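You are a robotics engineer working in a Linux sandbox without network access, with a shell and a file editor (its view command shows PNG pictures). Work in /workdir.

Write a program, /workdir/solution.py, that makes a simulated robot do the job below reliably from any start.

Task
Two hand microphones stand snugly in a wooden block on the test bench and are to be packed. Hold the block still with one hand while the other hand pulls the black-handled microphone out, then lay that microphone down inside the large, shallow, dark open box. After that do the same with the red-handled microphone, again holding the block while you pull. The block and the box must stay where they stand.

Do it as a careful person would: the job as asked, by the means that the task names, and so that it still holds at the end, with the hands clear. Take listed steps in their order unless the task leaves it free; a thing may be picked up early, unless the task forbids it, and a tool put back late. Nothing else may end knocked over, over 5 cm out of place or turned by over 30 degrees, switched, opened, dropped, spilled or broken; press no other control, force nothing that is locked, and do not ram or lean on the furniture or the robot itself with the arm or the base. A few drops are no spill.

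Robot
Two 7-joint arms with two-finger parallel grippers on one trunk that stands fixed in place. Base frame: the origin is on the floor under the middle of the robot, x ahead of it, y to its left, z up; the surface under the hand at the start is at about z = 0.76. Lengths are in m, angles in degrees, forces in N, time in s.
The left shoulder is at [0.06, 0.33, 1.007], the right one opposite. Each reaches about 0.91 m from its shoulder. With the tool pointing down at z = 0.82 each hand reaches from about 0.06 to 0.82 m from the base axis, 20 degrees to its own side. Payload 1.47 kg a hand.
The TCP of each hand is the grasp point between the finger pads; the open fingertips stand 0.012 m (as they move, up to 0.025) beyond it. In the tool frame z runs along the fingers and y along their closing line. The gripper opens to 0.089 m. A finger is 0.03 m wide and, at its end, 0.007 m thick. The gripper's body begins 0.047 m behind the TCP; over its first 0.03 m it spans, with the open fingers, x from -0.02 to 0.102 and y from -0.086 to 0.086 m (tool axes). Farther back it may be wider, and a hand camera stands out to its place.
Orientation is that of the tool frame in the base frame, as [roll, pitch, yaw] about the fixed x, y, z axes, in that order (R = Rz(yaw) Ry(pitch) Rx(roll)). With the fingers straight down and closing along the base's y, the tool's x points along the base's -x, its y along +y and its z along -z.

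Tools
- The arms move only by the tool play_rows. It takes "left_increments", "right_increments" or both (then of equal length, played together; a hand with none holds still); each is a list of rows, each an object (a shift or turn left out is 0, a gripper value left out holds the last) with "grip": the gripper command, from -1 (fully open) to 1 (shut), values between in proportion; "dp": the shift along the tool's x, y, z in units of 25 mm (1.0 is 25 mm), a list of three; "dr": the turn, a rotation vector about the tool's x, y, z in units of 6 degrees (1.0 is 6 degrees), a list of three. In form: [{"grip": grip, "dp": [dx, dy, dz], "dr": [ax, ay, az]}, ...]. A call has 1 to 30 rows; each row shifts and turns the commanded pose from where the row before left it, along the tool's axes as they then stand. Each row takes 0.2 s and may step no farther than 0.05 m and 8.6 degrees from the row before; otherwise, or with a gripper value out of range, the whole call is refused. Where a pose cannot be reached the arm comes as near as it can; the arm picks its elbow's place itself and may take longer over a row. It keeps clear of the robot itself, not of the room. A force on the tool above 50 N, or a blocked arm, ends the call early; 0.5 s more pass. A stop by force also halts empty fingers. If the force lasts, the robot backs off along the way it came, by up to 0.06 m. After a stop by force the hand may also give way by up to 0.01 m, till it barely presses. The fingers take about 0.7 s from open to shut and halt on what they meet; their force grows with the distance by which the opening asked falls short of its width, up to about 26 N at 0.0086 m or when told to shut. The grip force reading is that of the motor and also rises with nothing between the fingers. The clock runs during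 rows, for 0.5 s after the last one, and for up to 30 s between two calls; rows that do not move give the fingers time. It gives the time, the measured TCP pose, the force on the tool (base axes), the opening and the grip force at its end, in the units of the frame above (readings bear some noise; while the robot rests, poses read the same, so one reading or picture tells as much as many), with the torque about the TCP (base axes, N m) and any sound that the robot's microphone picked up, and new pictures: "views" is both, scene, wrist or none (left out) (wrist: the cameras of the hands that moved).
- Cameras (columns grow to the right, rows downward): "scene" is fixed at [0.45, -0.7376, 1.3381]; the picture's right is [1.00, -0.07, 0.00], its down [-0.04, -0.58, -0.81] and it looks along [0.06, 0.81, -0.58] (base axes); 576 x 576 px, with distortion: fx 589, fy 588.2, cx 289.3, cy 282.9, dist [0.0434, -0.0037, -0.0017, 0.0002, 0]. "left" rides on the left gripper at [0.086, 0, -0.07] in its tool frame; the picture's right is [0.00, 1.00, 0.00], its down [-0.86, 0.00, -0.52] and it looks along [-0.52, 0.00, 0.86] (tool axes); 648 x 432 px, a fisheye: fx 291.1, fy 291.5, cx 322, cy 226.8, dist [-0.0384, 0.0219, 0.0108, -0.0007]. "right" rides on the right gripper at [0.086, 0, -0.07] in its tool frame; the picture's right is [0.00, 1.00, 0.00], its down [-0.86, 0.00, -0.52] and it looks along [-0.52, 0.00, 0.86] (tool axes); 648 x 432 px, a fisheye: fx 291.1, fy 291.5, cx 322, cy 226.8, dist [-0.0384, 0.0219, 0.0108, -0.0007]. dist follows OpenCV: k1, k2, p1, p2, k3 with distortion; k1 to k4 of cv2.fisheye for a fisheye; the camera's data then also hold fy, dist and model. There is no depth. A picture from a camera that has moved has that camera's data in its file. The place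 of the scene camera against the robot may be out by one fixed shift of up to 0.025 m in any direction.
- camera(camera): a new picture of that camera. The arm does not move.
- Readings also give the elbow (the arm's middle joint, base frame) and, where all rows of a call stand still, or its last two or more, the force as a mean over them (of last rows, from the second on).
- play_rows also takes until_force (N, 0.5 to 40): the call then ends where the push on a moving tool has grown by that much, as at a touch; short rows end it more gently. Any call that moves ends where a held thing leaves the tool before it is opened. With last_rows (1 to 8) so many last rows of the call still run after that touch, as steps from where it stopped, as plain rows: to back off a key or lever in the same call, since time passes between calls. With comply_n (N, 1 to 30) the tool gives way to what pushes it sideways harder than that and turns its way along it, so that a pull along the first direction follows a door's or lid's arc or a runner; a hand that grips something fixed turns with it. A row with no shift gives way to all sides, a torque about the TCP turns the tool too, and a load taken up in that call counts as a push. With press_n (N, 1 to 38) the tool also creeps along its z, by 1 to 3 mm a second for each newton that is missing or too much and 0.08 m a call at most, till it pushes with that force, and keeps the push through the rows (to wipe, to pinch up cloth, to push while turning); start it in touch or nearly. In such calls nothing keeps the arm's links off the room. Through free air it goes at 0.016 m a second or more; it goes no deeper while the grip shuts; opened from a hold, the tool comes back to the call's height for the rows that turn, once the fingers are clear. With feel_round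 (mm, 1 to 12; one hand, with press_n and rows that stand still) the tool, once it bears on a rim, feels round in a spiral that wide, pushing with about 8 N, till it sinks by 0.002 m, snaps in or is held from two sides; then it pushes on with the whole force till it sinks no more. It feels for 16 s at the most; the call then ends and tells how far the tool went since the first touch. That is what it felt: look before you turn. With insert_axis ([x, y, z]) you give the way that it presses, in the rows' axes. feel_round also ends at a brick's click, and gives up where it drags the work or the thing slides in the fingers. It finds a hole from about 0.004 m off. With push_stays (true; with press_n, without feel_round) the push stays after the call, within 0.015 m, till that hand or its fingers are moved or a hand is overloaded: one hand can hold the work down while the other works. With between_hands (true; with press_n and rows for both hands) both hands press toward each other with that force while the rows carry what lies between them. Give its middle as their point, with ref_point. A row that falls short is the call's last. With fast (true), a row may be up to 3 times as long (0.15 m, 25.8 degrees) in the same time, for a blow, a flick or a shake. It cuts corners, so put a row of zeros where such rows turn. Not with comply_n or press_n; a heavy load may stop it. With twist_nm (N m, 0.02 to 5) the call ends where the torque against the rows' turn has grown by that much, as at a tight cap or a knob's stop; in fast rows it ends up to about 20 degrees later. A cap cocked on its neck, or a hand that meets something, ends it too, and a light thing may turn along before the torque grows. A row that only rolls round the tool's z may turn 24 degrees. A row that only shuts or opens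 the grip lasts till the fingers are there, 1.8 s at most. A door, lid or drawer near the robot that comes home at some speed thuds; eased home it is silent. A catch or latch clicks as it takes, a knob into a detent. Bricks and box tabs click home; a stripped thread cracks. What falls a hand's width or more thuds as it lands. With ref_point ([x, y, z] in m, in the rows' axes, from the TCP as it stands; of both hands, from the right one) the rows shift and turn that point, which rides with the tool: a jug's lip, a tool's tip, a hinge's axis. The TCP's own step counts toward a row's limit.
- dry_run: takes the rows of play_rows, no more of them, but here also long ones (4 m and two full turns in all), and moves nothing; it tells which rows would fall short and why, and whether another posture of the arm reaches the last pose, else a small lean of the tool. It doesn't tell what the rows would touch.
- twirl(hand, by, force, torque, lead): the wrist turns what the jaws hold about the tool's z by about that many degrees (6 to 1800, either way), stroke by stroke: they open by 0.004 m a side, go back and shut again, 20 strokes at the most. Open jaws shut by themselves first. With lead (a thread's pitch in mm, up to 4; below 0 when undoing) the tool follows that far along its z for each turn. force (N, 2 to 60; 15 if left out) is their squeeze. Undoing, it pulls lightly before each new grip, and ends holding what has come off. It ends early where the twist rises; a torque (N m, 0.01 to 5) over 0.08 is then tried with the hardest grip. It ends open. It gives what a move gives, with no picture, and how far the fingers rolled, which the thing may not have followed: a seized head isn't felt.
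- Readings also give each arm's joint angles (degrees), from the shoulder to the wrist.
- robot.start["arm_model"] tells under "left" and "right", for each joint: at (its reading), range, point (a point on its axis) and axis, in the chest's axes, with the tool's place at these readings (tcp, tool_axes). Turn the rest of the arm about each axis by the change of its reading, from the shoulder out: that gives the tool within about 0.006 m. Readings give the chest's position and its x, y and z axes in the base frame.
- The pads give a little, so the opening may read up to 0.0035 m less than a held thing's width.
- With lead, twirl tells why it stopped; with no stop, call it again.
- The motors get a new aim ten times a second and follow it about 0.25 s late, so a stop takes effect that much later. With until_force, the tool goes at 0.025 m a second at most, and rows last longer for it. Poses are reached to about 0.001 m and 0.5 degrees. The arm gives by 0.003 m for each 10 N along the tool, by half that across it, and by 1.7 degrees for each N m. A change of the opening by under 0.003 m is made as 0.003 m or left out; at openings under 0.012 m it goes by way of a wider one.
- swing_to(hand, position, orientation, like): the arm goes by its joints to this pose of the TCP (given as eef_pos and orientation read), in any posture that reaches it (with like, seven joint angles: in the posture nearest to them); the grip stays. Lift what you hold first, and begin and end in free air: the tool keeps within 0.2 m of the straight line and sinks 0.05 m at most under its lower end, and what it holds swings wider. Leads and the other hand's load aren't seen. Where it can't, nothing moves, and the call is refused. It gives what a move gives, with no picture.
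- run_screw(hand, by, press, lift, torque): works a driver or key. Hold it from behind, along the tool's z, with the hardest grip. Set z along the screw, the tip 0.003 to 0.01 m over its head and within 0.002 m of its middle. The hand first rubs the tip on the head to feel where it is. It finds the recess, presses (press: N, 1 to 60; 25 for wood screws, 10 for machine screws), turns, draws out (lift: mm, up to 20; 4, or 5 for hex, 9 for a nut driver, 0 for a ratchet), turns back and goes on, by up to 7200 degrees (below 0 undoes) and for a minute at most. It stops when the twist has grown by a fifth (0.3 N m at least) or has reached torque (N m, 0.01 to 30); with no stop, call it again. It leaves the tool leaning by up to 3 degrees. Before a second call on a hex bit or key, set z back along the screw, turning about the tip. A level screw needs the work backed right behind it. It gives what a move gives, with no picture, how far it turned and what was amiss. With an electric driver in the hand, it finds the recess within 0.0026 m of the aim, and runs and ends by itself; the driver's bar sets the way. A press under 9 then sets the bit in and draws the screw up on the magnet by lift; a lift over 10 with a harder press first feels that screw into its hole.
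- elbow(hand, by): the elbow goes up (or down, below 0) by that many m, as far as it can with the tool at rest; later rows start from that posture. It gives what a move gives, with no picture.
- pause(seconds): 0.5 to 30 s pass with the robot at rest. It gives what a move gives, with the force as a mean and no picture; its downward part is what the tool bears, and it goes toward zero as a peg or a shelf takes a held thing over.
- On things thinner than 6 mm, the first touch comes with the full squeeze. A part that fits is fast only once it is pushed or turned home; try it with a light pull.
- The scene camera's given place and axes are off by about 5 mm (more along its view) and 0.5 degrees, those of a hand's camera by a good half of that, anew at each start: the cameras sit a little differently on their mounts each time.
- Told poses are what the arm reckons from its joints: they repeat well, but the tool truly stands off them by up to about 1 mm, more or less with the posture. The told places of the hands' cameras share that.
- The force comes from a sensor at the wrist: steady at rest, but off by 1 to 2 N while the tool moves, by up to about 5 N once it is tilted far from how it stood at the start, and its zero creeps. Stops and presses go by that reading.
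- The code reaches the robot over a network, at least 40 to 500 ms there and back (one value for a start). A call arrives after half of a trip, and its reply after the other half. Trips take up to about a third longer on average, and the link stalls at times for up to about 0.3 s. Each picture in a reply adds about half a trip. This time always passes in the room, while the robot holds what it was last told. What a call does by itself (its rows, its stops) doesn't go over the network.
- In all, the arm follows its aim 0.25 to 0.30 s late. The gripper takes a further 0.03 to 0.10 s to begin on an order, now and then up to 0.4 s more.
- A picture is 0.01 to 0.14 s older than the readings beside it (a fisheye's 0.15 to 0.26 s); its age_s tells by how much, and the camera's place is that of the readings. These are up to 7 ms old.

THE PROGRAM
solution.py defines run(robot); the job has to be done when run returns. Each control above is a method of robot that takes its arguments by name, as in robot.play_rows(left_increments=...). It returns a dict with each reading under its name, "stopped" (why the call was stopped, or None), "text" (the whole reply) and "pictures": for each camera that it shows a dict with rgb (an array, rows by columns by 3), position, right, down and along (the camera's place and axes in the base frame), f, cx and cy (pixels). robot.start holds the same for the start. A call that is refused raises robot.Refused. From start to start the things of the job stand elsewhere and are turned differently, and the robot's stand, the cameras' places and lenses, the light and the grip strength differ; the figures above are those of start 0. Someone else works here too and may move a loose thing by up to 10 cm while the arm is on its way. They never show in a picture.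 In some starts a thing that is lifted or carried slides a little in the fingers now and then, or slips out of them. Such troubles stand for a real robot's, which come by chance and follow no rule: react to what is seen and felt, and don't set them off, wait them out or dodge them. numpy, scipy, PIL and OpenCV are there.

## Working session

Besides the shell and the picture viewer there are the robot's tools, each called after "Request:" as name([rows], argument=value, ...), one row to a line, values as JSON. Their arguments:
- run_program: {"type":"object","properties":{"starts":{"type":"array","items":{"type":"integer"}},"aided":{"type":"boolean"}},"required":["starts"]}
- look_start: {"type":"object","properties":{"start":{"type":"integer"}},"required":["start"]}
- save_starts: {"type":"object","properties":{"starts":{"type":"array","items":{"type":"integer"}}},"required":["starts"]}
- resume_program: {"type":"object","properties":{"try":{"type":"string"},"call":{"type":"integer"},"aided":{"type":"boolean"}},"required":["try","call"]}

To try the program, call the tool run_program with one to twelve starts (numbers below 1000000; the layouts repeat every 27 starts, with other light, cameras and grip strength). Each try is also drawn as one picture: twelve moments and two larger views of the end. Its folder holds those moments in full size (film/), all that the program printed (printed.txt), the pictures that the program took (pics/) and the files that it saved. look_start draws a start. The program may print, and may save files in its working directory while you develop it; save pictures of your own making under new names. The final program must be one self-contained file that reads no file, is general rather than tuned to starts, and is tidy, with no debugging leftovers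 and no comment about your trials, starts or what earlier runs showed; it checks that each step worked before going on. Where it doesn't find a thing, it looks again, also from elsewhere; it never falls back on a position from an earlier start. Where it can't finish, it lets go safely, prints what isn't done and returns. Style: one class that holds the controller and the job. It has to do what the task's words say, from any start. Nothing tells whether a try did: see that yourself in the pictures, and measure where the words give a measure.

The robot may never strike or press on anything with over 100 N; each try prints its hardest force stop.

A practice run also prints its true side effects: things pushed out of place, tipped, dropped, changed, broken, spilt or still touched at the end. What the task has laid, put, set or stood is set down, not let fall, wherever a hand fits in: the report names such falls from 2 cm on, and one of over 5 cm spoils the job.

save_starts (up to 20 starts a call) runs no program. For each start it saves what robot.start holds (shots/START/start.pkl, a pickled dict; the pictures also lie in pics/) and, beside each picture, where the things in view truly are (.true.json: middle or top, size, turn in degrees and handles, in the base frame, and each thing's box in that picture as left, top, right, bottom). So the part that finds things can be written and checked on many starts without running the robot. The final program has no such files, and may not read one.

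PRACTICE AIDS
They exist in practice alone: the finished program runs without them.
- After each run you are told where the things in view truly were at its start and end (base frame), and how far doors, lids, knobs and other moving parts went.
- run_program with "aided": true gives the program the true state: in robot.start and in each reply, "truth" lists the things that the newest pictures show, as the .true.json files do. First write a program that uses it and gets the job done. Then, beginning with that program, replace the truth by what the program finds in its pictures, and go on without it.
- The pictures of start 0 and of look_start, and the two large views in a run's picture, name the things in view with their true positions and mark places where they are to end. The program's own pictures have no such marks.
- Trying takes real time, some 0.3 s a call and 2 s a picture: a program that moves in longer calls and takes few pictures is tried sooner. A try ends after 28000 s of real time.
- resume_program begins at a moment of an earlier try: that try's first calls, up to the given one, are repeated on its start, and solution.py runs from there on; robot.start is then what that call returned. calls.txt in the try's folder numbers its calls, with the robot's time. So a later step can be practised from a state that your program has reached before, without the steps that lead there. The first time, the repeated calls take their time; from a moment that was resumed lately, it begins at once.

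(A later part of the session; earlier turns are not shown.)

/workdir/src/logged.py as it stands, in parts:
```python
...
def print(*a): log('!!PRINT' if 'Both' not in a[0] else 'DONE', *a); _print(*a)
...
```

View /workdir/runs/019_start289/film.png

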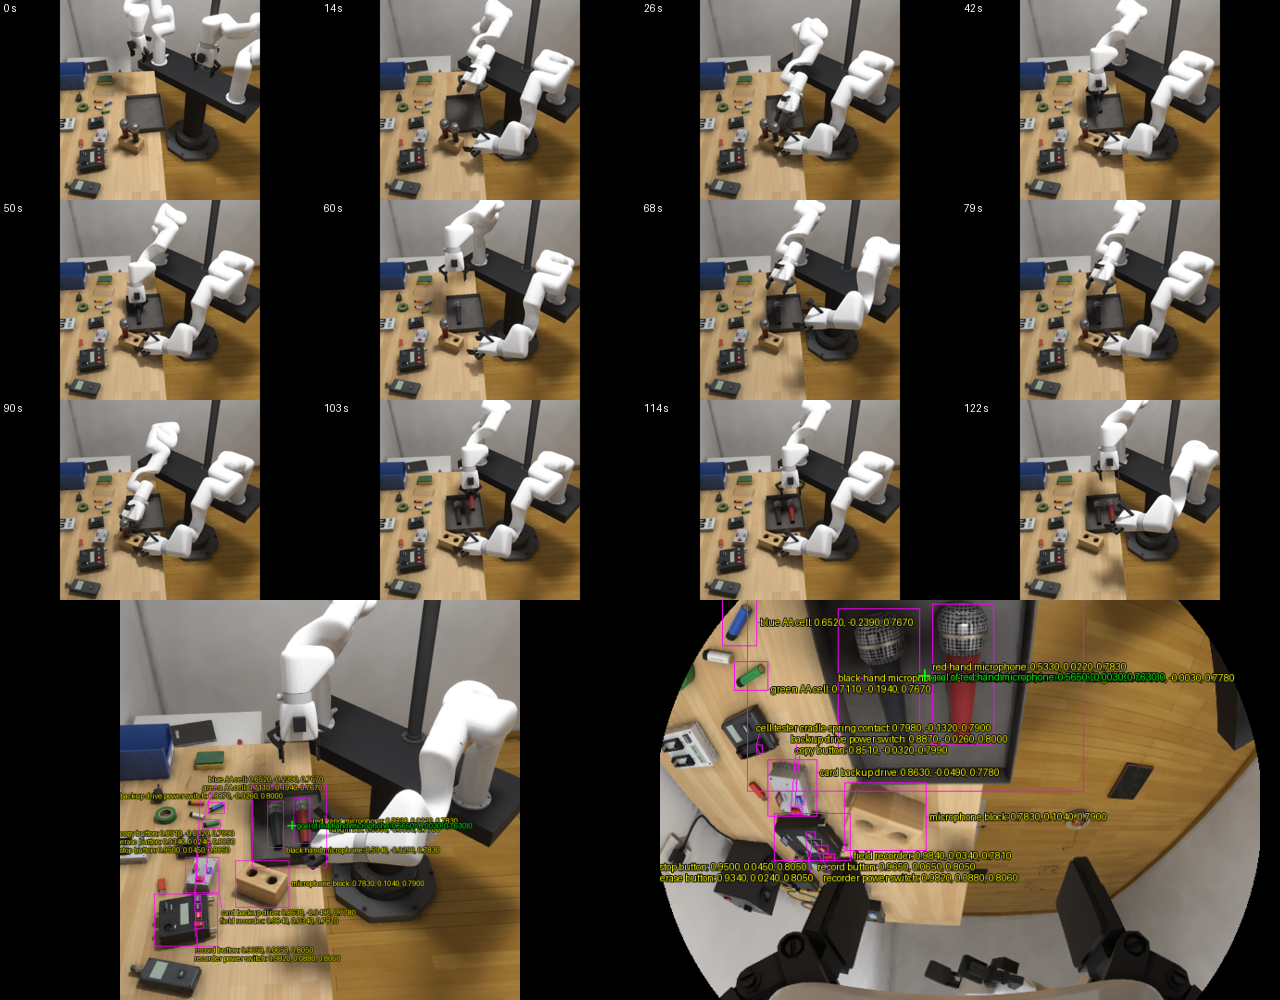

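View /workdir/runs/019_start295/film.png

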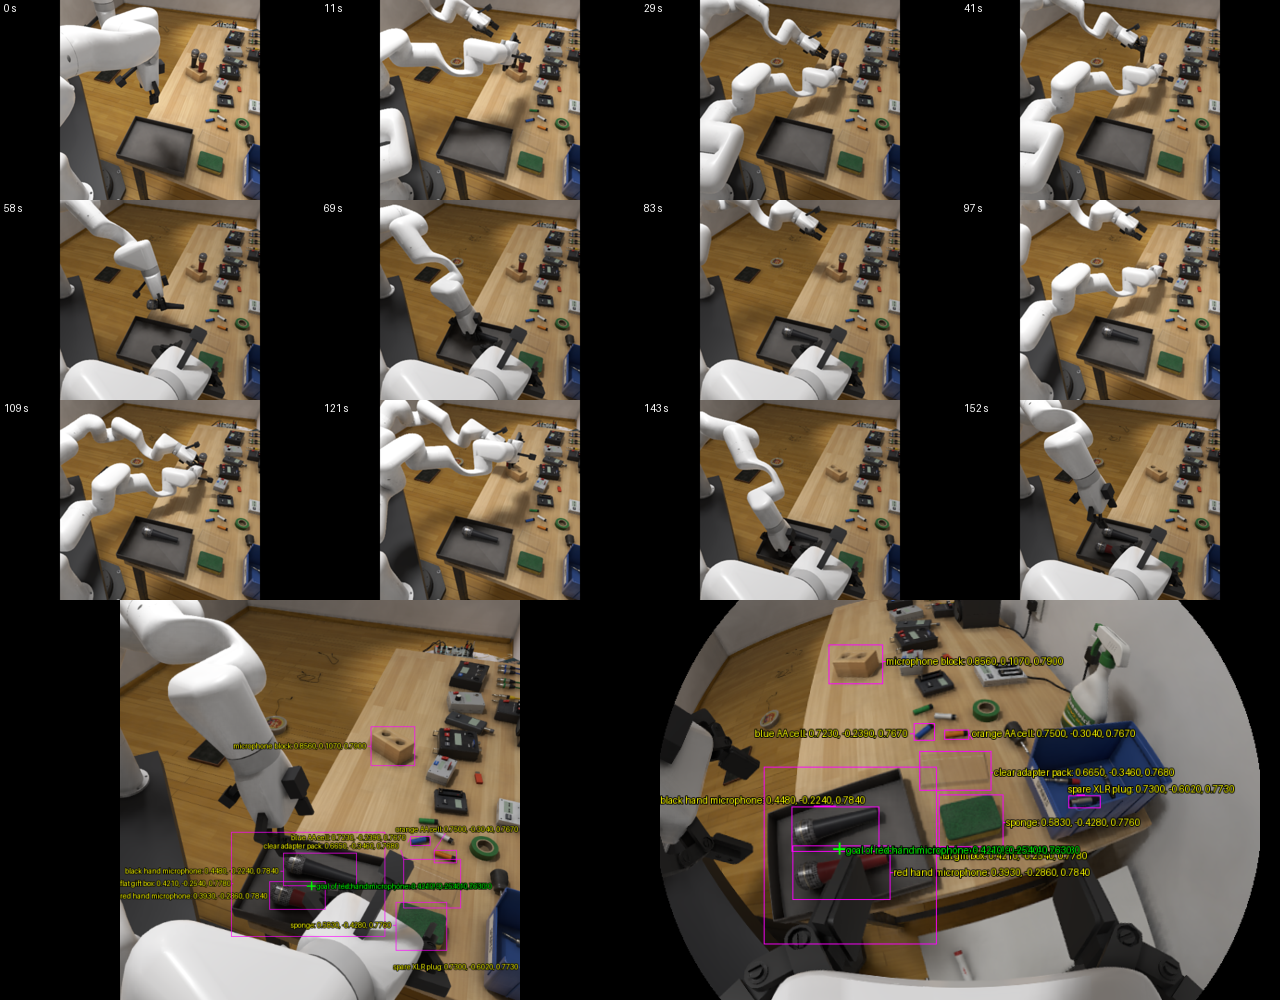

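Request:
run_program(starts=[2701,5403,8105,10807,13509,16211,18912,21614,24315,27017,29718,32420])

```text
start 2701: the program ran to its end; ended at 136 s after 70 calls; force stops 0; side effects: none; picture: runs/020_start2701/film.png
truly, at the start (base frame, m): microphone block middle [0.785, 0.106, 0.79], turned -75.0 degrees; black hand microphone middle [0.777, 0.135, 0.857], turned -75.0 degrees; flat gift box top [0.452, -0.158, 0.763], turned -123.0 degrees; red hand microphone middle [0.793, 0.077, 0.857], turned -75.0 degrees; flat gift box middle [0.452, -0.158, 0.778], turned -123.0 degrees; blue AA cell middle [0.652, -0.239, 0.767], turned -100.0 degrees; green AA cell middle [0.711, -0.194, 0.767], turned -121.0 degrees; clear adapter pack middle [0.594, -0.346, 0.768], turned -144.0 degrees; orange AA cell middle [0.679, -0.304, 0.767], turned -140.0 degrees; white AA cell middle [0.714, -0.254, 0.767], turned -157.0 degrees; cell test button middle [0.782, -0.165, 0.785], slid to -0.0 (shut 0.0, open 0.002); sponge middle [0.513, -0.428, 0.776]; cell tester cradle spring contact middle [0.798, -0.132, 0.79], slid to -0.0 (shut 0.0, open 0.005); cell tester middle [0.806, -0.162, 0.776], turned -125.0 degrees
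truly, at the end (base frame, m): microphone block middle [0.786, 0.106, 0.79], turned -75.0 degrees; black hand microphone middle [0.48, -0.186, 0.783], turned -32.0 degrees; flat gift box top [0.452, -0.158, 0.763], turned -123.0 degrees; red hand microphone middle [0.408, -0.148, 0.783], turned -33.0 degrees; flat gift box middle [0.452, -0.158, 0.778], turned -123.0 degrees; record button middle [0.965, 0.065, 0.805], slid to -0.0 (shut 0.0, open 0.002); recorder power switch middle [0.982, 0.088, 0.806], turned to -12.0 degrees (shut -12.0, open 12.0); stop button middle [0.95, 0.045, 0.805], slid to -0.0 (shut 0.0, open 0.002); erase button middle [0.934, 0.024, 0.805], slid to -0.0 (shut 0.0, open 0.002); copy button middle [0.851, -0.032, 0.799], slid to -0.0 (shut 0.0, open 0.002); blue AA cell middle [0.652, -0.239, 0.767], turned -100.0 degrees; backup drive power switch middle [0.887, -0.026, 0.8], turned to -12.0 degrees (shut -12.0, open 12.0); clear adapter pack middle [0.594, -0.346, 0.768], turned -144.0 degrees; card backup drive middle [0.863, -0.049, 0.778], turned -146.0 degrees; field recorder middle [0.984, 0.034, 0.781], turned -127.0 degrees; red memory card middle [0.873, -0.064, 0.795], turned -146.0 degrees
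truly, parts that move: cell test button slides from 0 (shut) to 2 (open) mm: -0 at the start, -0 to -0 on the way, -0 at the end; cell tester cradle spring contact slides from 0 (shut) to 5 (open) mm: -0 at the start, -0 to -0 on the way, -0 at the end; recorder power switch turns from -12 (shut) to 12 (open) degrees: -12 at the start, -12 to -12 on the way, -12 at the end; record button slides from 0 (shut) to 2 (open) mm: -0 at the start, -0 to -0 on the way, -0 at the end; stop button slides from 0 (shut) to 2 (open) mm: -0 at the start, -0 to -0 on the way, -0 at the end; erase button slides from 0 (shut) to 2 (open) mm: -0 at the start, -0 to -0 on the way, -0 at the end; copy button slides from 0 (shut) to 2 (open) mm: -0 at the start, -0 to -0 on the way, -0 at the end; backup drive power switch turns from -12 (shut) to 12 (open) degrees: -12 at the start, -12 to -12 on the way, -12 at the end
Both microphones lie in the box.

start 5403: the program ran to its end; ended at 121 s after 72 calls; force stops 0; side effects: none; picture: runs/020_start5403/film.png
truly, at the start (base frame, m): microphone block middle [0.785, 0.036, 0.79], turned -75.0 degrees; black hand microphone middle [0.777, 0.064, 0.857], turned -75.0 degrees; flat gift box top [0.545, -0.15, 0.763], turned 52.0 degrees; red hand microphone middle [0.793, 0.007, 0.857], turned -75.0 degrees; flat gift box middle [0.545, -0.15, 0.778], turned 52.0 degrees; blue AA cell middle [0.652, -0.31, 0.767], turned -100.0 degrees; clear adapter pack middle [0.594, -0.417, 0.768], turned -144.0 degrees; green AA cell middle [0.711, -0.265, 0.767], turned -121.0 degrees; sponge middle [0.513, -0.498, 0.776]; orange AA cell middle [0.679, -0.375, 0.767], turned -140.0 degrees; white AA cell middle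 [0.714, -0.325, 0.767], turned -157.0 degrees
truly, at the end (base frame, m): microphone block middle [0.785, 0.034, 0.79], turned -75.0 degrees; black hand microphone middle [0.575, -0.177, 0.783], turned 143.0 degrees; flat gift box top [0.545, -0.15, 0.763], turned 52.0 degrees; red hand microphone middle [0.518, -0.119, 0.783], turned 143.0 degrees; flat gift box middle [0.545, -0.15, 0.778], turned 52.0 degrees; blue AA cell middle [0.652, -0.31, 0.767], turned -100.0 degrees; record button middle [0.965, -0.005, 0.805], slid to -0.0 (shut 0.0, open 0.002); recorder power switch middle [0.982, 0.017, 0.806], turned to -12.0 degrees (shut -12.0, open 12.0); stop button middle [0.95, -0.026, 0.805], slid to -0.0 (shut 0.0, open 0.002); erase button middle [0.934, -0.047, 0.805], slid to -0.0 (shut 0.0, open 0.002); green AA cell middle [0.711, -0.265, 0.767], turned -121.0 degrees; copy button middle [0.851, -0.103, 0.799], slid to -0.0 (shut 0.0, open 0.002); backup drive power switch middle [0.887, -0.097, 0.8], turned to -12.0 degrees (shut -12.0, open 12.0); cell test button middle [0.782, -0.236, 0.785], slid to -0.0 (shut 0.0, open 0.002); cell tester cradle spring contact middle [0.798, -0.203, 0.79], slid to -0.0 (shut 0.0, open 0.005); white AA cell middle [0.714, -0.325, 0.767], turned -157.0 degrees
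truly, parts that move: recorder power switch turns from -12 (shut) to 12 (open) degrees: -12 at the start, -12 to -12 on the way, -12 at the end; record button slides from 0 (shut) to 2 (open) mm: -0 at the start, -0 to -0 on the way, -0 at the end; stop button slides from 0 (shut) to 2 (open) mm: -0 at the start, -0 to -0 on the way, -0 at the end; erase button slides from 0 (shut) to 2 (open) mm: -0 at the start, -0 to -0 on the way, -0 at the end; copy button slides from 0 (shut) to 2 (open) mm: -0 at the start, -0 to -0 on the way, -0 at the end; backup drive power switch turns from -12 (shut) to 12 (open) degrees: -12 at the start, -12 to -12 on the way, -12 at the end; cell test button slides from 0 (shut) to 2 (open) mm: -0 at the start, -0 to -0 on the way, -0 at the end; level meter power button slides from 0 (shut) to 2 (open) mm: -0 at the start, -0 to -0 on the way, -0 at the end
Both microphones lie in the box.

start 8105: the program ran to its end; ended at 109 s after 70 calls; force stops 0; side effects: none; picture: runs/020_start8105/film.png
truly, at the start (base frame, m): microphone block middle [0.785, 0.106, 0.79], turned -75.0 degrees; black hand microphone middle [0.777, 0.135, 0.857], turned -75.0 degrees; flat gift box top [0.521, -0.074, 0.763], turned 54.0 degrees; red hand microphone middle [0.793, 0.077, 0.857], turned -75.0 degrees; flat gift box middle [0.521, -0.074, 0.778], turned 54.0 degrees; blue AA cell middle [0.652, -0.239, 0.767], turned -100.0 degrees; clear adapter pack middle [0.594, -0.346, 0.768], turned -144.0 degrees; green AA cell middle [0.711, -0.194, 0.767], turned -121.0 degrees; orange AA cell middle [0.679, -0.304, 0.767], turned -140.0 degrees; white AA cell middle [0.714, -0.254, 0.767], turned -157.0 degrees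; sponge middle [0.513, -0.428, 0.776]; cell test button middle [0.782, -0.165, 0.785], slid to -0.0 (shut 0.0, open 0.002); cell tester cradle spring contact middle [0.798, -0.132, 0.79], slid to -0.0 (shut 0.0, open 0.005)
truly, at the end (base frame, m): microphone block middle [0.785, 0.104, 0.79], turned -73.0 degrees; black hand microphone middle [0.554, -0.093, 0.783], turned -35.0 degrees; flat gift box top [0.521, -0.074, 0.763], turned 54.0 degrees; red hand microphone middle [0.488, -0.046, 0.783], turned -35.0 degrees; flat gift box middle [0.521, -0.074, 0.778], turned 54.0 degrees; record button middle [0.965, 0.065, 0.805], slid to -0.0 (shut 0.0, open 0.002); recorder power switch middle [0.982, 0.088, 0.806], turned to -12.0 degrees (shut -12.0, open 12.0); stop button middle [0.95, 0.045, 0.805], slid to -0.0 (shut 0.0, open 0.002); erase button middle [0.934, 0.024, 0.805], slid to -0.0 (shut 0.0, open 0.002); copy button middle [0.851, -0.032, 0.799], slid to -0.0 (shut 0.0, open 0.002); blue AA cell middle [0.652, -0.239, 0.767], turned -100.0 degrees; backup drive power switch middle [0.887, -0.026, 0.8], turned to -12.0 degrees (shut -12.0, open 12.0); green AA cell middle [0.711, -0.194, 0.767], turned -121.0 degrees; card backup drive middle [0.863, -0.049, 0.778], turned -146.0 degrees; field recorder middle [0.984, 0.034, 0.781], turned -127.0 degrees; red memory card middle [0.873, -0.064, 0.795], turned -146.0 degrees
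truly, parts that move: cell test button slides from 0 (shut) to 2 (open) mm: -0 at the start, -0 to -0 on the way, -0 at the end; cell tester cradle spring contact slides from 0 (shut) to 5 (open) mm: -0 at the start, -0 to -0 on the way, -0 at the end; recorder power switch turns from -12 (shut) to 12 (open) degrees: -12 at the start, -12 to -12 on the way, -12 at the end; record button slides from 0 (shut) to 2 (open) mm: -0 at the start, -0 to -0 on the way, -0 at the end; stop button slides from 0 (shut) to 2 (open) mm: -0 at the start, -0 to -0 on the way, -0 at the end; erase button slides from 0 (shut) to 2 (open) mm: -0 at the start, -0 to -0 on the way, -0 at the end; copy button slides from 0 (shut) to 2 (open) mm: -0 at the start, -0 to -0 on the way, -0 at the end; backup drive power switch turns from -12 (shut) to 12 (open) degrees: -12 at the start, -12 to -12 on the way, -12 at the end
Both microphones lie in the box.

start 10807: the program ran to its end; ended at 125 s after 70 calls; force stops 0; side effects: none; picture: runs/020_start10807/film.png
truly, at the start (base frame, m): microphone block middle [0.785, 0.177, 0.79], turned -75.0 degrees; black hand microphone middle [0.777, 0.206, 0.857], turned -75.0 degrees; flat gift box top [0.479, -0.085, 0.763], turned 44.0 degrees; red hand microphone middle [0.793, 0.148, 0.857], turned -75.0 degrees; flat gift box middle [0.479, -0.085, 0.778], turned 44.0 degrees; blue AA cell middle [0.652, -0.168, 0.767], turned -100.0 degrees; clear adapter pack middle [0.594, -0.276, 0.768], turned -144.0 degrees; sponge middle [0.513, -0.357, 0.776]
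truly, at the end (base frame, m): microphone block middle [0.784, 0.175, 0.79], turned -74.0 degrees; black hand microphone middle [0.504, -0.118, 0.783], turned -45.0 degrees; flat gift box top [0.479, -0.085, 0.763], turned 44.0 degrees; red hand microphone middle [0.448, -0.057, 0.783], turned -45.0 degrees; flat gift box middle [0.479, -0.085, 0.778], turned 44.0 degrees; blue AA cell middle [0.652, -0.168, 0.767], turned -100.0 degrees; record button middle [0.965, 0.136, 0.805], slid to -0.0 (shut 0.0, open 0.002); recorder power switch middle [0.982, 0.158, 0.806], turned to -12.0 degrees (shut -12.0, open 12.0); stop button middle [0.95, 0.115, 0.805], slid to -0.0 (shut 0.0, open 0.002); erase button middle [0.934, 0.095, 0.805], slid to -0.0 (shut 0.0, open 0.002); copy button middle [0.851, 0.039, 0.799], slid to -0.0 (shut 0.0, open 0.002); green AA cell middle [0.711, -0.124, 0.767], turned -121.0 degrees; backup drive power switch middle [0.887, 0.045, 0.8], turned to -12.0 degrees (shut -12.0, open 12.0); clear adapter pack middle [0.594, -0.276, 0.768], turned -144.0 degrees; orange AA cell middle [0.679, -0.233, 0.767], turned -140.0 degrees; white AA cell middle [0.714, -0.184, 0.767], turned -157.0 degrees
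truly, parts that move: recorder power switch turns from -12 (shut) to 12 (open) degrees: -12 at the start, -12 to -12 on the way, -12 at the end; record button slides from 0 (shut) to 2 (open) mm: -0 at the start, -0 to -0 on the way, -0 at the end; stop button slides from 0 (shut) to 2 (open) mm: -0 at the start, -0 to -0 on the way, -0 at the end; erase button slides from 0 (shut) to 2 (open) mm: -0 at the start, -0 to -0 on the way, -0 at the end; copy button slides from 0 (shut) to 2 (open) mm: -0 at the start, -0 to -0 on the way, -0 at the end; backup drive power switch turns from -12 (shut) to 12 (open) degrees: -12 at the start, -12 to -12 on the way, -12 at the end; cell test button slides from 0 (shut) to 2 (open) mm: -0 at the start, -0 to -0 on the way, -0 at the end; level meter power button slides from 0 (shut) to 2 (open) mm: -0 at the start, -0 to -0 on the way, -0 at the end
Both microphones lie in the box.

start 13509: the program ran to its end; ended at 120 s after 70 calls; force stops 0; side effects: none; picture: runs/020_start13509/film.png
truly, at the start (base frame, m): microphone block middle [0.785, 0.106, 0.79], turned -75.0 degrees; black hand microphone middle [0.777, 0.135, 0.857], turned -75.0 degrees; flat gift box top [0.468, -0.164, 0.763], turned -132.0 degrees; red hand microphone middle [0.793, 0.077, 0.857], turned -75.0 degrees; flat gift box middle [0.468, -0.164, 0.778], turned -132.0 degrees; blue AA cell middle [0.652, -0.239, 0.767], turned -100.0 degrees; clear adapter pack middle [0.594, -0.346, 0.768], turned -144.0 degrees; sponge middle [0.513, -0.428, 0.776]; orange AA cell middle [0.679, -0.304, 0.767], turned -140.0 degrees; green AA cell middle [0.711, -0.194, 0.767], turned -121.0 degrees; white AA cell middle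 [0.714, -0.254, 0.767], turned -157.0 degrees; cell test button middle [0.782, -0.165, 0.785], slid to -0.0 (shut 0.0, open 0.002); cell tester cradle spring contact middle [0.798, -0.132, 0.79], slid to -0.0 (shut 0.0, open 0.005); cell tester middle [0.806, -0.162, 0.776], turned -125.0 degrees
truly, at the end (base frame, m): microphone block middle [0.784, 0.106, 0.79], turned -75.0 degrees; black hand microphone middle [0.497, -0.195, 0.783], turned -42.0 degrees; flat gift box top [0.468, -0.164, 0.763], turned -132.0 degrees; red hand microphone middle [0.436, -0.137, 0.783], turned -42.0 degrees; flat gift box middle [0.468, -0.164, 0.778], turned -132.0 degrees; blue AA cell middle [0.652, -0.239, 0.767], turned -100.0 degrees; record button middle [0.965, 0.065, 0.805], slid to -0.0 (shut 0.0, open 0.002); recorder power switch middle [0.982, 0.088, 0.806], turned to -12.0 degrees (shut -12.0, open 12.0); stop button middle [0.95, 0.045, 0.805], slid to -0.0 (shut 0.0, open 0.002); erase button middle [0.934, 0.024, 0.805], slid to -0.0 (shut 0.0, open 0.002); copy button middle [0.851, -0.032, 0.799], slid to -0.0 (shut 0.0, open 0.002); backup drive power switch middle [0.887, -0.026, 0.8], turned to -12.0 degrees (shut -12.0, open 12.0); clear adapter pack middle [0.594, -0.346, 0.768], turned -144.0 degrees; green AA cell middle [0.711, -0.194, 0.767], turned -121.0 degrees; card backup drive middle [0.863, -0.049, 0.778], turned -146.0 degrees; orange AA cell middle [0.679, -0.304, 0.767], turned -140.0 degrees
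truly, parts that move: cell test button slides from 0 (shut) to 2 (open) mm: -0 at the start, -0 to -0 on the way, -0 at the end; cell tester cradle spring contact slides from 0 (shut) to 5 (open) mm: -0 at the start, -0 to -0 on the way, -0 at the end; recorder power switch turns from -12 (shut) to 12 (open) degrees: -12 at the start, -12 to -12 on the way, -12 at the end; record button slides from 0 (shut) to 2 (open) mm: -0 at the start, -0 to -0 on the way, -0 at the end; stop button slides from 0 (shut) to 2 (open) mm: -0 at the start, -0 to -0 on the way, -0 at the end; erase button slides from 0 (shut) to 2 (open) mm: -0 at the start, -0 to -0 on the way, -0 at the end; copy button slides from 0 (shut) to 2 (open) mm: -0 at the start, -0 to -0 on the way, -0 at the end; backup drive power switch turns from -12 (shut) to 12 (open) degrees: -12 at the start, -12 to -12 on the way, -12 at the end
Both microphones lie in the box.

start 16211: the program ran to its end; ended at 127 s after 70 calls; force stops 0; side effects: none; picture: runs/020_start16211/film.png
truly, at the start (base frame, m): microphone block middle [0.82, 0.071, 0.79], turned -75.0 degrees; black hand microphone middle [0.812, 0.1, 0.857], turned -75.0 degrees; flat gift box top [0.523, -0.181, 0.763], turned 43.0 degrees; red hand microphone middle [0.828, 0.042, 0.857], turned -75.0 degrees; flat gift box middle [0.523, -0.181, 0.778], turned 43.0 degrees
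truly, at the end (base frame, m): microphone block middle [0.82, 0.07, 0.79], turned -75.0 degrees; black hand microphone middle [0.548, -0.212, 0.783], turned -46.0 degrees; flat gift box top [0.523, -0.181, 0.763], turned 43.0 degrees; red hand microphone middle [0.491, -0.157, 0.783], turned -47.0 degrees; flat gift box middle [0.523, -0.181, 0.778], turned 43.0 degrees; blue AA cell middle [0.687, -0.274, 0.767], turned -100.0 degrees; record button middle [1.001, 0.03, 0.805], slid to -0.0 (shut 0.0, open 0.002); recorder power switch middle [1.018, 0.052, 0.806], turned to -12.0 degrees (shut -12.0, open 12.0); stop button middle [0.985, 0.009, 0.805], slid to -0.0 (shut 0.0, open 0.002); erase button middle [0.969, -0.012, 0.805], slid to -0.0 (shut 0.0, open 0.002); copy button middle [0.886, -0.067, 0.799], slid to -0.0 (shut 0.0, open 0.002); green AA cell middle [0.746, -0.23, 0.767], turned -121.0 degrees; backup drive power switch middle [0.922, -0.062, 0.8], turned to -12.0 degrees (shut -12.0, open 12.0); clear adapter pack middle [0.629, -0.382, 0.768], turned -144.0 degrees; white AA cell middle [0.75, -0.29, 0.767], turned -157.0 degrees; orange AA cell middle [0.714, -0.339, 0.767], turned -140.0 degrees
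truly, parts that move: recorder power switch turns from -12 (shut) to 12 (open) degrees: -12 at the start, -12 to -12 on the way, -12 at the end; record button slides from 0 (shut) to 2 (open) mm: -0 at the start, -0 to -0 on the way, -0 at the end; stop button slides from 0 (shut) to 2 (open) mm: -0 at the start, -0 to -0 on the way, -0 at the end; erase button slides from 0 (shut) to 2 (open) mm: -0 at the start, -0 to -0 on the way, -0 at the end; copy button slides from 0 (shut) to 2 (open) mm: -0 at the start, -0 to -0 on the way, -0 at the end; backup drive power switch turns from -12 (shut) to 12 (open) degrees: -12 at the start, -12 to -12 on the way, -12 at the end; cell tester cradle spring contact slides from 0 (shut) to 5 (open) mm: -0 at the start, -0 to -0 on the way, -0 at the end; cell test button slides from 0 (shut) to 2 (open) mm: -0 at the start, -0 to -0 on the way, -0 at the end
Both microphones lie in the box.

start 18912: the program ran to its end; ended at 109 s after 70 calls; force stops 0; side effects: none; picture: runs/020_start18912/film.png
truly, at the start (base frame, m): microphone block middle [0.82, 0.071, 0.79], turned -75.0 degrees; black hand microphone middle [0.812, 0.1, 0.857], turned -75.0 degrees; flat gift box top [0.564, -0.105, 0.763], turned 44.0 degrees; red hand microphone middle [0.828, 0.042, 0.857], turned -75.0 degrees; flat gift box middle [0.564, -0.105, 0.778], turned 44.0 degrees; blue AA cell middle [0.687, -0.274, 0.767], turned -100.0 degrees; clear adapter pack middle [0.629, -0.382, 0.768], turned -144.0 degrees; sponge middle [0.548, -0.463, 0.776]; orange AA cell middle [0.714, -0.339, 0.767], turned -140.0 degrees; green AA cell middle [0.746, -0.23, 0.767], turned -121.0 degrees; white AA cell middle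 [0.75, -0.29, 0.767], turned -157.0 degrees; cell test button middle [0.818, -0.201, 0.785], slid to -0.0 (shut 0.0, open 0.002); cell tester cradle spring contact middle [0.833, -0.167, 0.79], slid to -0.0 (shut 0.0, open 0.005); insulating tape middle [0.813, -0.36, 0.769], turned -135.0 degrees; cell tester middle [0.841, -0.198, 0.776], turned -125.0 degrees; stubby screwdriver middle [0.764, -0.467, 0.776], turned -125.0 degrees
truly, at the end (base frame, m): microphone block middle [0.821, 0.071, 0.79], turned -75.0 degrees; black hand microphone middle [0.592, -0.134, 0.783], turned -46.0 degrees; flat gift box top [0.564, -0.105, 0.763], turned 44.0 degrees; red hand microphone middle [0.537, -0.074, 0.783], turned -48.0 degrees; flat gift box middle [0.564, -0.105, 0.778], turned 44.0 degrees; record button middle [1.001, 0.03, 0.805], slid to -0.0 (shut 0.0, open 0.002); recorder power switch middle [1.018, 0.052, 0.806], turned to -12.0 degrees (shut -12.0, open 12.0); stop button middle [0.985, 0.009, 0.805], slid to -0.0 (shut 0.0, open 0.002); erase button middle [0.969, -0.011, 0.805], slid to -0.0 (shut 0.0, open 0.002); copy button middle [0.886, -0.067, 0.799], slid to -0.0 (shut 0.0, open 0.002); backup drive power switch middle [0.922, -0.061, 0.8], turned to -12.0 degrees (shut -12.0, open 12.0); blue AA cell middle [0.687, -0.274, 0.767], turned -100.0 degrees; green AA cell middle [0.746, -0.23, 0.767], turned -121.0 degrees; card backup drive middle [0.898, -0.085, 0.778], turned -146.0 degrees; field recorder middle [1.02, -0.002, 0.781], turned -127.0 degrees; red memory card middle [0.908, -0.1, 0.795], turned -146.0 degrees
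truly, parts that move: cell test button slides from 0 (shut) to 2 (open) mm: -0 at the start, -0 to -0 on the way, -0 at the end; cell tester cradle spring contact slides from 0 (shut) to 5 (open) mm: -0 at the start, -0 to -0 on the way, -0 at the end; recorder power switch turns from -12 (shut) to 12 (open) degrees: -12 at the start, -12 to -12 on the way, -12 at the end; record button slides from 0 (shut) to 2 (open) mm: -0 at the start, -0 to -0 on the way, -0 at the end; stop button slides from 0 (shut) to 2 (open) mm: -0 at the start, -0 to -0 on the way, -0 at the end; erase button slides from 0 (shut) to 2 (open) mm: -0 at the start, -0 to -0 on the way, -0 at the end; copy button slides from 0 (shut) to 2 (open) mm: -0 at the start, -0 to -0 on the way, -0 at the end; backup drive power switch turns from -12 (shut) to 12 (open) degrees: -12 at the start, -12 to -12 on the way, -12 at the end
Both microphones lie in the box.

start 21614: the program ran to its end; ended at 115 s after 72 calls; force stops 0; side effects: none; picture: runs/020_start21614/film.png
truly, at the start (base frame, m): microphone block middle [0.785, 0.036, 0.79], turned -75.0 degrees; black hand microphone middle [0.777, 0.064, 0.857], turned -75.0 degrees; flat gift box top [0.482, -0.182, 0.763], turned 38.0 degrees; red hand microphone middle [0.793, 0.007, 0.857], turned -75.0 degrees; flat gift box middle [0.482, -0.182, 0.778], turned 38.0 degrees; blue AA cell middle [0.652, -0.31, 0.767], turned -100.0 degrees; green AA cell middle [0.711, -0.265, 0.767], turned -121.0 degrees; clear adapter pack middle [0.594, -0.417, 0.768], turned -144.0 degrees; orange AA cell middle [0.679, -0.375, 0.767], turned -140.0 degrees; white AA cell middle [0.714, -0.325, 0.767], turned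 -157.0 degrees; sponge middle [0.513, -0.498, 0.776]; cell test button middle [0.782, -0.236, 0.785], slid to -0.0 (shut 0.0, open 0.002); cell tester cradle spring contact middle [0.798, -0.203, 0.79], slid to -0.0 (shut 0.0, open 0.005); cell tester middle [0.806, -0.233, 0.776], turned -125.0 degrees
truly, at the end (base frame, m): microphone block middle [0.785, 0.034, 0.79], turned -75.0 degrees; black hand microphone middle [0.505, -0.215, 0.783], turned 128.0 degrees; flat gift box top [0.482, -0.182, 0.763], turned 38.0 degrees; red hand microphone middle [0.457, -0.15, 0.783], turned 128.0 degrees; flat gift box middle [0.482, -0.182, 0.778], turned 38.0 degrees; record button middle [0.965, -0.005, 0.805], slid to -0.0 (shut 0.0, open 0.002); recorder power switch middle [0.982, 0.017, 0.806], turned to -12.0 degrees (shut -12.0, open 12.0); stop button middle [0.95, -0.026, 0.805], slid to -0.0 (shut 0.0, open 0.002); erase button middle [0.934, -0.047, 0.805], slid to -0.0 (shut 0.0, open 0.002); blue AA cell middle [0.652, -0.31, 0.767], turned -100.0 degrees; copy button middle [0.851, -0.103, 0.799], slid to -0.0 (shut 0.0, open 0.002); backup drive power switch middle [0.887, -0.097, 0.8], turned to -12.0 degrees (shut -12.0, open 12.0); green AA cell middle [0.711, -0.265, 0.767], turned -121.0 degrees; card backup drive middle [0.863, -0.12, 0.778], turned -146.0 degrees; field recorder middle [0.984, -0.037, 0.781], turned -127.0 degrees; red memory card middle [0.873, -0.135, 0.795], turned -146.0 degrees
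truly, parts that move: cell test button slides from 0 (shut) to 2 (open) mm: -0 at the start, -0 to -0 on the way, -0 at the end; cell tester cradle spring contact slides from 0 (shut) to 5 (open) mm: -0 at the start, -0 to -0 on the way, -0 at the end; recorder power switch turns from -12 (shut) to 12 (open) degrees: -12 at the start, -12 to -12 on the way, -12 at the end; record button slides from 0 (shut) to 2 (open) mm: -0 at the start, -0 to -0 on the way, -0 at the end; stop button slides from 0 (shut) to 2 (open) mm: -0 at the start, -0 to -0 on the way, -0 at the end; erase button slides from 0 (shut) to 2 (open) mm: -0 at the start, -0 to -0 on the way, -0 at the end; copy button slides from 0 (shut) to 2 (open) mm: -0 at the start, -0 to -0 on the way, -0 at the end; backup drive power switch turns from -12 (shut) to 12 (open) degrees: -12 at the start, -12 to -12 on the way, -12 at the end
Both microphones lie in the box.

start 24315: the program ran to its end; ended at 117 s after 70 calls; force stops 0; side effects: none; picture: runs/020_start24315/film.png
truly, at the start (base frame, m): microphone block middle [0.82, 0.071, 0.79], turned -75.0 degrees; black hand microphone middle [0.812, 0.1, 0.857], turned -75.0 degrees; flat gift box top [0.586, -0.085, 0.763], turned -119.0 degrees; red hand microphone middle [0.828, 0.042, 0.857], turned -75.0 degrees; flat gift box middle [0.586, -0.085, 0.778], turned -119.0 degrees; blue AA cell middle [0.687, -0.274, 0.767], turned -100.0 degrees; clear adapter pack middle [0.629, -0.382, 0.768], turned -144.0 degrees; sponge middle [0.548, -0.463, 0.776]; orange AA cell middle [0.714, -0.339, 0.767], turned -140.0 degrees; green AA cell middle [0.746, -0.23, 0.767], turned -121.0 degrees; white AA cell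 middle [0.75, -0.29, 0.767], turned -157.0 degrees
truly, at the end (base frame, m): microphone block middle [0.824, 0.07, 0.79], turned -75.0 degrees; black hand microphone middle [0.623, -0.102, 0.783], turned -28.0 degrees; flat gift box top [0.586, -0.085, 0.763], turned -119.0 degrees; red hand microphone middle [0.554, -0.062, 0.783], turned 152.0 degrees; flat gift box middle [0.586, -0.085, 0.778], turned -119.0 degrees; record button middle [1.001, 0.03, 0.805], slid to -0.0 (shut 0.0, open 0.002); recorder power switch middle [1.018, 0.052, 0.806], turned to -12.0 degrees (shut -12.0, open 12.0); stop button middle [0.985, 0.009, 0.805], slid to -0.0 (shut 0.0, open 0.002); erase button middle [0.969, -0.011, 0.805], slid to -0.0 (shut 0.0, open 0.002); blue AA cell middle [0.687, -0.274, 0.767], turned -100.0 degrees; green AA cell middle [0.746, -0.23, 0.767], turned -121.0 degrees; copy button middle [0.886, -0.067, 0.799], slid to -0.0 (shut 0.0, open 0.002); backup drive power switch middle [0.922, -0.061, 0.8], turned to -12.0 degrees (shut -12.0, open 12.0); cell tester cradle spring contact middle [0.833, -0.167, 0.79], slid to -0.0 (shut 0.0, open 0.005); cell test button middle [0.818, -0.201, 0.785], slid to -0.0 (shut 0.0, open 0.002); card backup drive middle [0.898, -0.085, 0.778], turned -146.0 degrees
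truly, parts that move: recorder power switch turns from -12 (shut) to 12 (open) degrees: -12 at the start, -12 to -12 on the way, -12 at the end; record button slides from 0 (shut) to 2 (open) mm: -0 at the start, -0 to -0 on the way, -0 at the end; stop button slides from 0 (shut) to 2 (open) mm: -0 at the start, -0 to -0 on the way, -0 at the end; erase button slides from 0 (shut) to 2 (open) mm: -0 at the start, -0 to -0 on the way, -0 at the end; copy button slides from 0 (shut) to 2 (open) mm: -0 at the start, -0 to -0 on the way, -0 at the end; backup drive power switch turns from -12 (shut) to 12 (open) degrees: -12 at the start, -12 to -12 on the way, -12 at the end; cell tester cradle spring contact slides from 0 (shut) to 5 (open) mm: -0 at the start, -0 to -0 on the way, -0 at the end; cell test button slides from 0 (shut) to 2 (open) mm: -0 at the start, -0 to -0 on the way, -0 at the end
Both microphones lie in the box.

start 27017: the program ran to its end; ended at 113 s after 70 calls; force stops 0; side effects: none; picture: runs/020_start27017/film.png
truly, at the start (base frame, m): microphone block middle [0.82, 0.071, 0.79], turned -75.0 degrees; black hand microphone middle [0.812, 0.1, 0.857], turned -75.0 degrees; flat gift box top [0.403, -0.31, 0.763], turned -143.0 degrees; red hand microphone middle [0.828, 0.042, 0.857], turned -75.0 degrees; flat gift box middle [0.403, -0.31, 0.778], turned -143.0 degrees
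truly, at the end (base frame, m): microphone block middle [0.822, 0.07, 0.79], turned -75.0 degrees; black hand microphone middle [0.425, -0.346, 0.783], turned -53.0 degrees; flat gift box top [0.403, -0.31, 0.763], turned -143.0 degrees; red hand microphone middle [0.375, -0.283, 0.783], turned -52.0 degrees; flat gift box middle [0.403, -0.31, 0.778], turned -143.0 degrees; record button middle [1.001, 0.03, 0.805], slid to -0.0 (shut 0.0, open 0.002); recorder power switch middle [1.018, 0.052, 0.806], turned to -12.0 degrees (shut -12.0, open 12.0); stop button middle [0.985, 0.009, 0.805], slid to -0.0 (shut 0.0, open 0.002); sponge middle [0.548, -0.463, 0.776]; erase button middle [0.969, -0.012, 0.805], slid to -0.0 (shut 0.0, open 0.002); copy button middle [0.886, -0.067, 0.799], slid to -0.0 (shut 0.0, open 0.002); backup drive power switch middle [0.922, -0.062, 0.8], turned to -12.0 degrees (shut -12.0, open 12.0); clear adapter pack middle [0.629, -0.382, 0.768], turned -144.0 degrees; card backup drive middle [0.898, -0.085, 0.778], turned -146.0 degrees; field recorder middle [1.02, -0.002, 0.781], turned -127.0 degrees; red memory card middle [0.908, -0.1, 0.795], turned -146.0 degrees
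truly, parts that move: recorder power switch turns from -12 (shut) to 12 (open) degrees: -12 at the start, -12 to -12 on the way, -12 at the end; record button slides from 0 (shut) to 2 (open) mm: -0 at the start, -0 to -0 on the way, -0 at the end; stop button slides from 0 (shut) to 2 (open) mm: -0 at the start, -0 to -0 on the way, -0 at the end; erase button slides from 0 (shut) to 2 (open) mm: -0 at the start, -0 to -0 on the way, -0 at the end; copy button slides from 0 (shut) to 2 (open) mm: -0 at the start, -0 to -0 on the way, -0 at the end; backup drive power switch turns from -12 (shut) to 12 (open) degrees: -12 at the start, -12 to -12 on the way, -12 at the end; level meter power button slides from 0 (shut) to 2 (open) mm: -0 at the start, -0 to -0 on the way, -0 at the end; cell test button slides from 0 (shut) to 2 (open) mm: -0 at the start, -0 to -0 on the way, -0 at the end
Both microphones lie in the box.

start 29718: the program ran to its end; ended at 114 s after 70 calls; force stops 0; side effects: none; picture: runs/020_start29718/film.png
truly, at the start (base frame, m): microphone block middle [0.785, 0.106, 0.79], turned -75.0 degrees; black hand microphone middle [0.777, 0.135, 0.857], turned -75.0 degrees; flat gift box top [0.425, -0.18, 0.763], turned 28.0 degrees; red hand microphone middle [0.793, 0.077, 0.857], turned -75.0 degrees; flat gift box middle [0.425, -0.18, 0.778], turned 28.0 degrees; blue AA cell middle [0.652, -0.239, 0.767], turned -100.0 degrees; green AA cell middle [0.711, -0.194, 0.767], turned -121.0 degrees; clear adapter pack middle [0.594, -0.346, 0.768], turned -144.0 degrees; orange AA cell middle [0.679, -0.304, 0.767], turned -140.0 degrees; white AA cell middle [0.714, -0.254, 0.767], turned -157.0 degrees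; sponge middle [0.513, -0.428, 0.776]; cell test button middle [0.782, -0.165, 0.785], slid to -0.0 (shut 0.0, open 0.002); cell tester cradle spring contact middle [0.798, -0.132, 0.79], slid to -0.0 (shut 0.0, open 0.005); cell tester middle [0.806, -0.162, 0.776], turned -125.0 degrees
truly, at the end (base frame, m): microphone block middle [0.785, 0.106, 0.79], turned -74.0 degrees; black hand microphone middle [0.442, -0.214, 0.783], turned -61.0 degrees; flat gift box top [0.425, -0.18, 0.763], turned 28.0 degrees; red hand microphone middle [0.402, -0.145, 0.783], turned -63.0 degrees; flat gift box middle [0.425, -0.18, 0.778], turned 28.0 degrees; record button middle [0.965, 0.065, 0.805], slid to -0.0 (shut 0.0, open 0.002); recorder power switch middle [0.982, 0.088, 0.806], turned to -12.0 degrees (shut -12.0, open 12.0); stop button middle [0.95, 0.045, 0.805], slid to -0.0 (shut 0.0, open 0.002); erase button middle [0.934, 0.024, 0.805], slid to -0.0 (shut 0.0, open 0.002); copy button middle [0.851, -0.032, 0.799], slid to -0.0 (shut 0.0, open 0.002); blue AA cell middle [0.652, -0.239, 0.767], turned -100.0 degrees; backup drive power switch middle [0.887, -0.026, 0.8], turned to -12.0 degrees (shut -12.0, open 12.0); clear adapter pack middle [0.594, -0.346, 0.768], turned -144.0 degrees; card backup drive middle [0.863, -0.049, 0.778], turned -146.0 degrees; sponge middle [0.513, -0.428, 0.776]; field recorder middle [0.984, 0.034, 0.781], turned -127.0 degrees
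truly, parts that move: cell test button slides from 0 (shut) to 2 (open) mm: -0 at the start, -0 to -0 on the way, -0 at the end; cell tester cradle spring contact slides from 0 (shut) to 5 (open) mm: -0 at the start, -0 to -0 on the way, -0 at the end; recorder power switch turns from -12 (shut) to 12 (open) degrees: -12 at the start, -12 to -12 on the way, -12 at the end; record button slides from 0 (shut) to 2 (open) mm: -0 at the start, -0 to -0 on the way, -0 at the end; stop button slides from 0 (shut) to 2 (open) mm: -0 at the start, -0 to -0 on the way, -0 at the end; erase button slides from 0 (shut) to 2 (open) mm: -0 at the start, -0 to -0 on the way, -0 at the end; copy button slides from 0 (shut) to 2 (open) mm: -0 at the start, -0 to -0 on the way, -0 at the end; backup drive power switch turns from -12 (shut) to 12 (open) degrees: -12 at the start, -12 to -12 on the way, -12 at the end
Both microphones lie in the box.

start 32420: the program ran to its end; ended at 123 s after 71 calls; force stops 0; side effects: none; picture: runs/020_start32420/film.png
truly, at the start (base frame, m): microphone block middle [0.785, 0.106, 0.79], turned -75.0 degrees; black hand microphone middle [0.777, 0.135, 0.857], turned -75.0 degrees; flat gift box top [0.364, -0.279, 0.763], turned 40.0 degrees; red hand microphone middle [0.793, 0.077, 0.857], turned -75.0 degrees; flat gift box middle [0.364, -0.279, 0.778], turned 40.0 degrees; blue AA cell middle [0.652, -0.239, 0.767], turned -100.0 degrees; clear adapter pack middle [0.594, -0.346, 0.768], turned -144.0 degrees; green AA cell middle [0.711, -0.194, 0.767], turned -121.0 degrees; orange AA cell middle [0.679, -0.304, 0.767], turned -140.0 degrees; sponge middle [0.513, -0.428, 0.776]; white AA cell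 middle [0.714, -0.255, 0.767], turned -157.0 degrees; cell test button middle [0.782, -0.165, 0.785], slid to -0.0 (shut 0.0, open 0.002); cell tester middle [0.806, -0.163, 0.776], turned -125.0 degrees; insulating tape middle [0.778, -0.325, 0.769], turned -135.0 degrees
truly, at the end (base frame, m): microphone block middle [0.787, 0.105, 0.79], turned -75.0 degrees; black hand microphone middle [0.388, -0.312, 0.783], turned 131.0 degrees; flat gift box top [0.364, -0.279, 0.763], turned 41.0 degrees; red hand microphone middle [0.332, -0.253, 0.783], turned -49.0 degrees; flat gift box middle [0.364, -0.279, 0.778], turned 41.0 degrees; record button middle [0.965, 0.065, 0.805], slid to -0.0 (shut 0.0, open 0.002); recorder power switch middle [0.982, 0.087, 0.806], turned to -12.0 degrees (shut -12.0, open 12.0); stop button middle [0.95, 0.045, 0.805], slid to -0.0 (shut 0.0, open 0.002); sponge middle [0.513, -0.428, 0.776]; erase button middle [0.934, 0.024, 0.805], slid to -0.0 (shut 0.0, open 0.002); copy button middle [0.851, -0.032, 0.799], slid to -0.0 (shut 0.0, open 0.002); backup drive power switch middle [0.887, -0.026, 0.8], turned to -12.0 degrees (shut -12.0, open 12.0); clear adapter pack middle [0.594, -0.346, 0.768], turned -144.0 degrees; card backup drive middle [0.863, -0.049, 0.778], turned -146.0 degrees; field recorder middle [0.984, 0.033, 0.781], turned -127.0 degrees; red memory card middle [0.873, -0.064, 0.795], turned -146.0 degrees
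truly, parts that move: cell test button slides from 0 (shut) to 2 (open) mm: -0 at the start, -0 to -0 on the way, -0 at the end; recorder power switch turns from -12 (shut) to 12 (open) degrees: -12 at the start, -12 to -12 on the way, -12 at the end; record button slides from 0 (shut) to 2 (open) mm: -0 at the start, -0 to -0 on the way, -0 at the end; stop button slides from 0 (shut) to 2 (open) mm: -0 at the start, -0 to -0 on the way, -0 at the end; erase button slides from 0 (shut) to 2 (open) mm: -0 at the start, -0 to -0 on the way, -0 at the end; copy button slides from 0 (shut) to 2 (open) mm: -0 at the start, -0 to -0 on the way, -0 at the end; backup drive power switch turns from -12 (shut) to 12 (open) degrees: -12 at the start, -12 to -12 on the way, -12 at the end; level meter power button slides from 0 (shut) to 2 (open) mm: -0 at the start, -0 to -0 on the way, -0 at the end
Both microphones lie in the box.
```

```bash
cd /workdir && cmp solution.py runs/020_start32420/solution.py && echo same file; cat runs/019_*/printed.txt runs/020_*/printed.txt | sort | uniq -c; python3 - <<'E'
import glob
from PIL import Image, ImageDraw
ds=sorted(glob.glob('runs/019_*')+glob.glob('runs/020_*'))
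S=Image.new('RGB',(6*330,4*330))
for i,d in enumerate(ds):
    fs=sorted(glob.glob(d+'/film/*'))
    im=Image.open(d+'/film.png').crop((1020,400,1220,600))
    last=[f for f in fs if 'end' not in f.split('/')[-1]]
    if last: im=Image.open(last[-1])
    im=im.convert('RGB').resize((330,330));ImageDraw.Draw(im).text((4,4),d.split('start')[1],fill=(255,0,255));S.paste(im,(i%6*330,i//6*330))
print([f.split('/')[-1] for f in fs]);S.save('view/ends.png')
E
```

```text
same file
     24 Both microphones lie in the box.
['00_0s.png', '01_15s.png', '02_21s.png', '03_39s.png', '04_46s.png', '05_56s.png', '06_63s.png', '07_76s.png', '08_90s.png', '09_97s.png', '10_102s.png', '11_109s.png']
```

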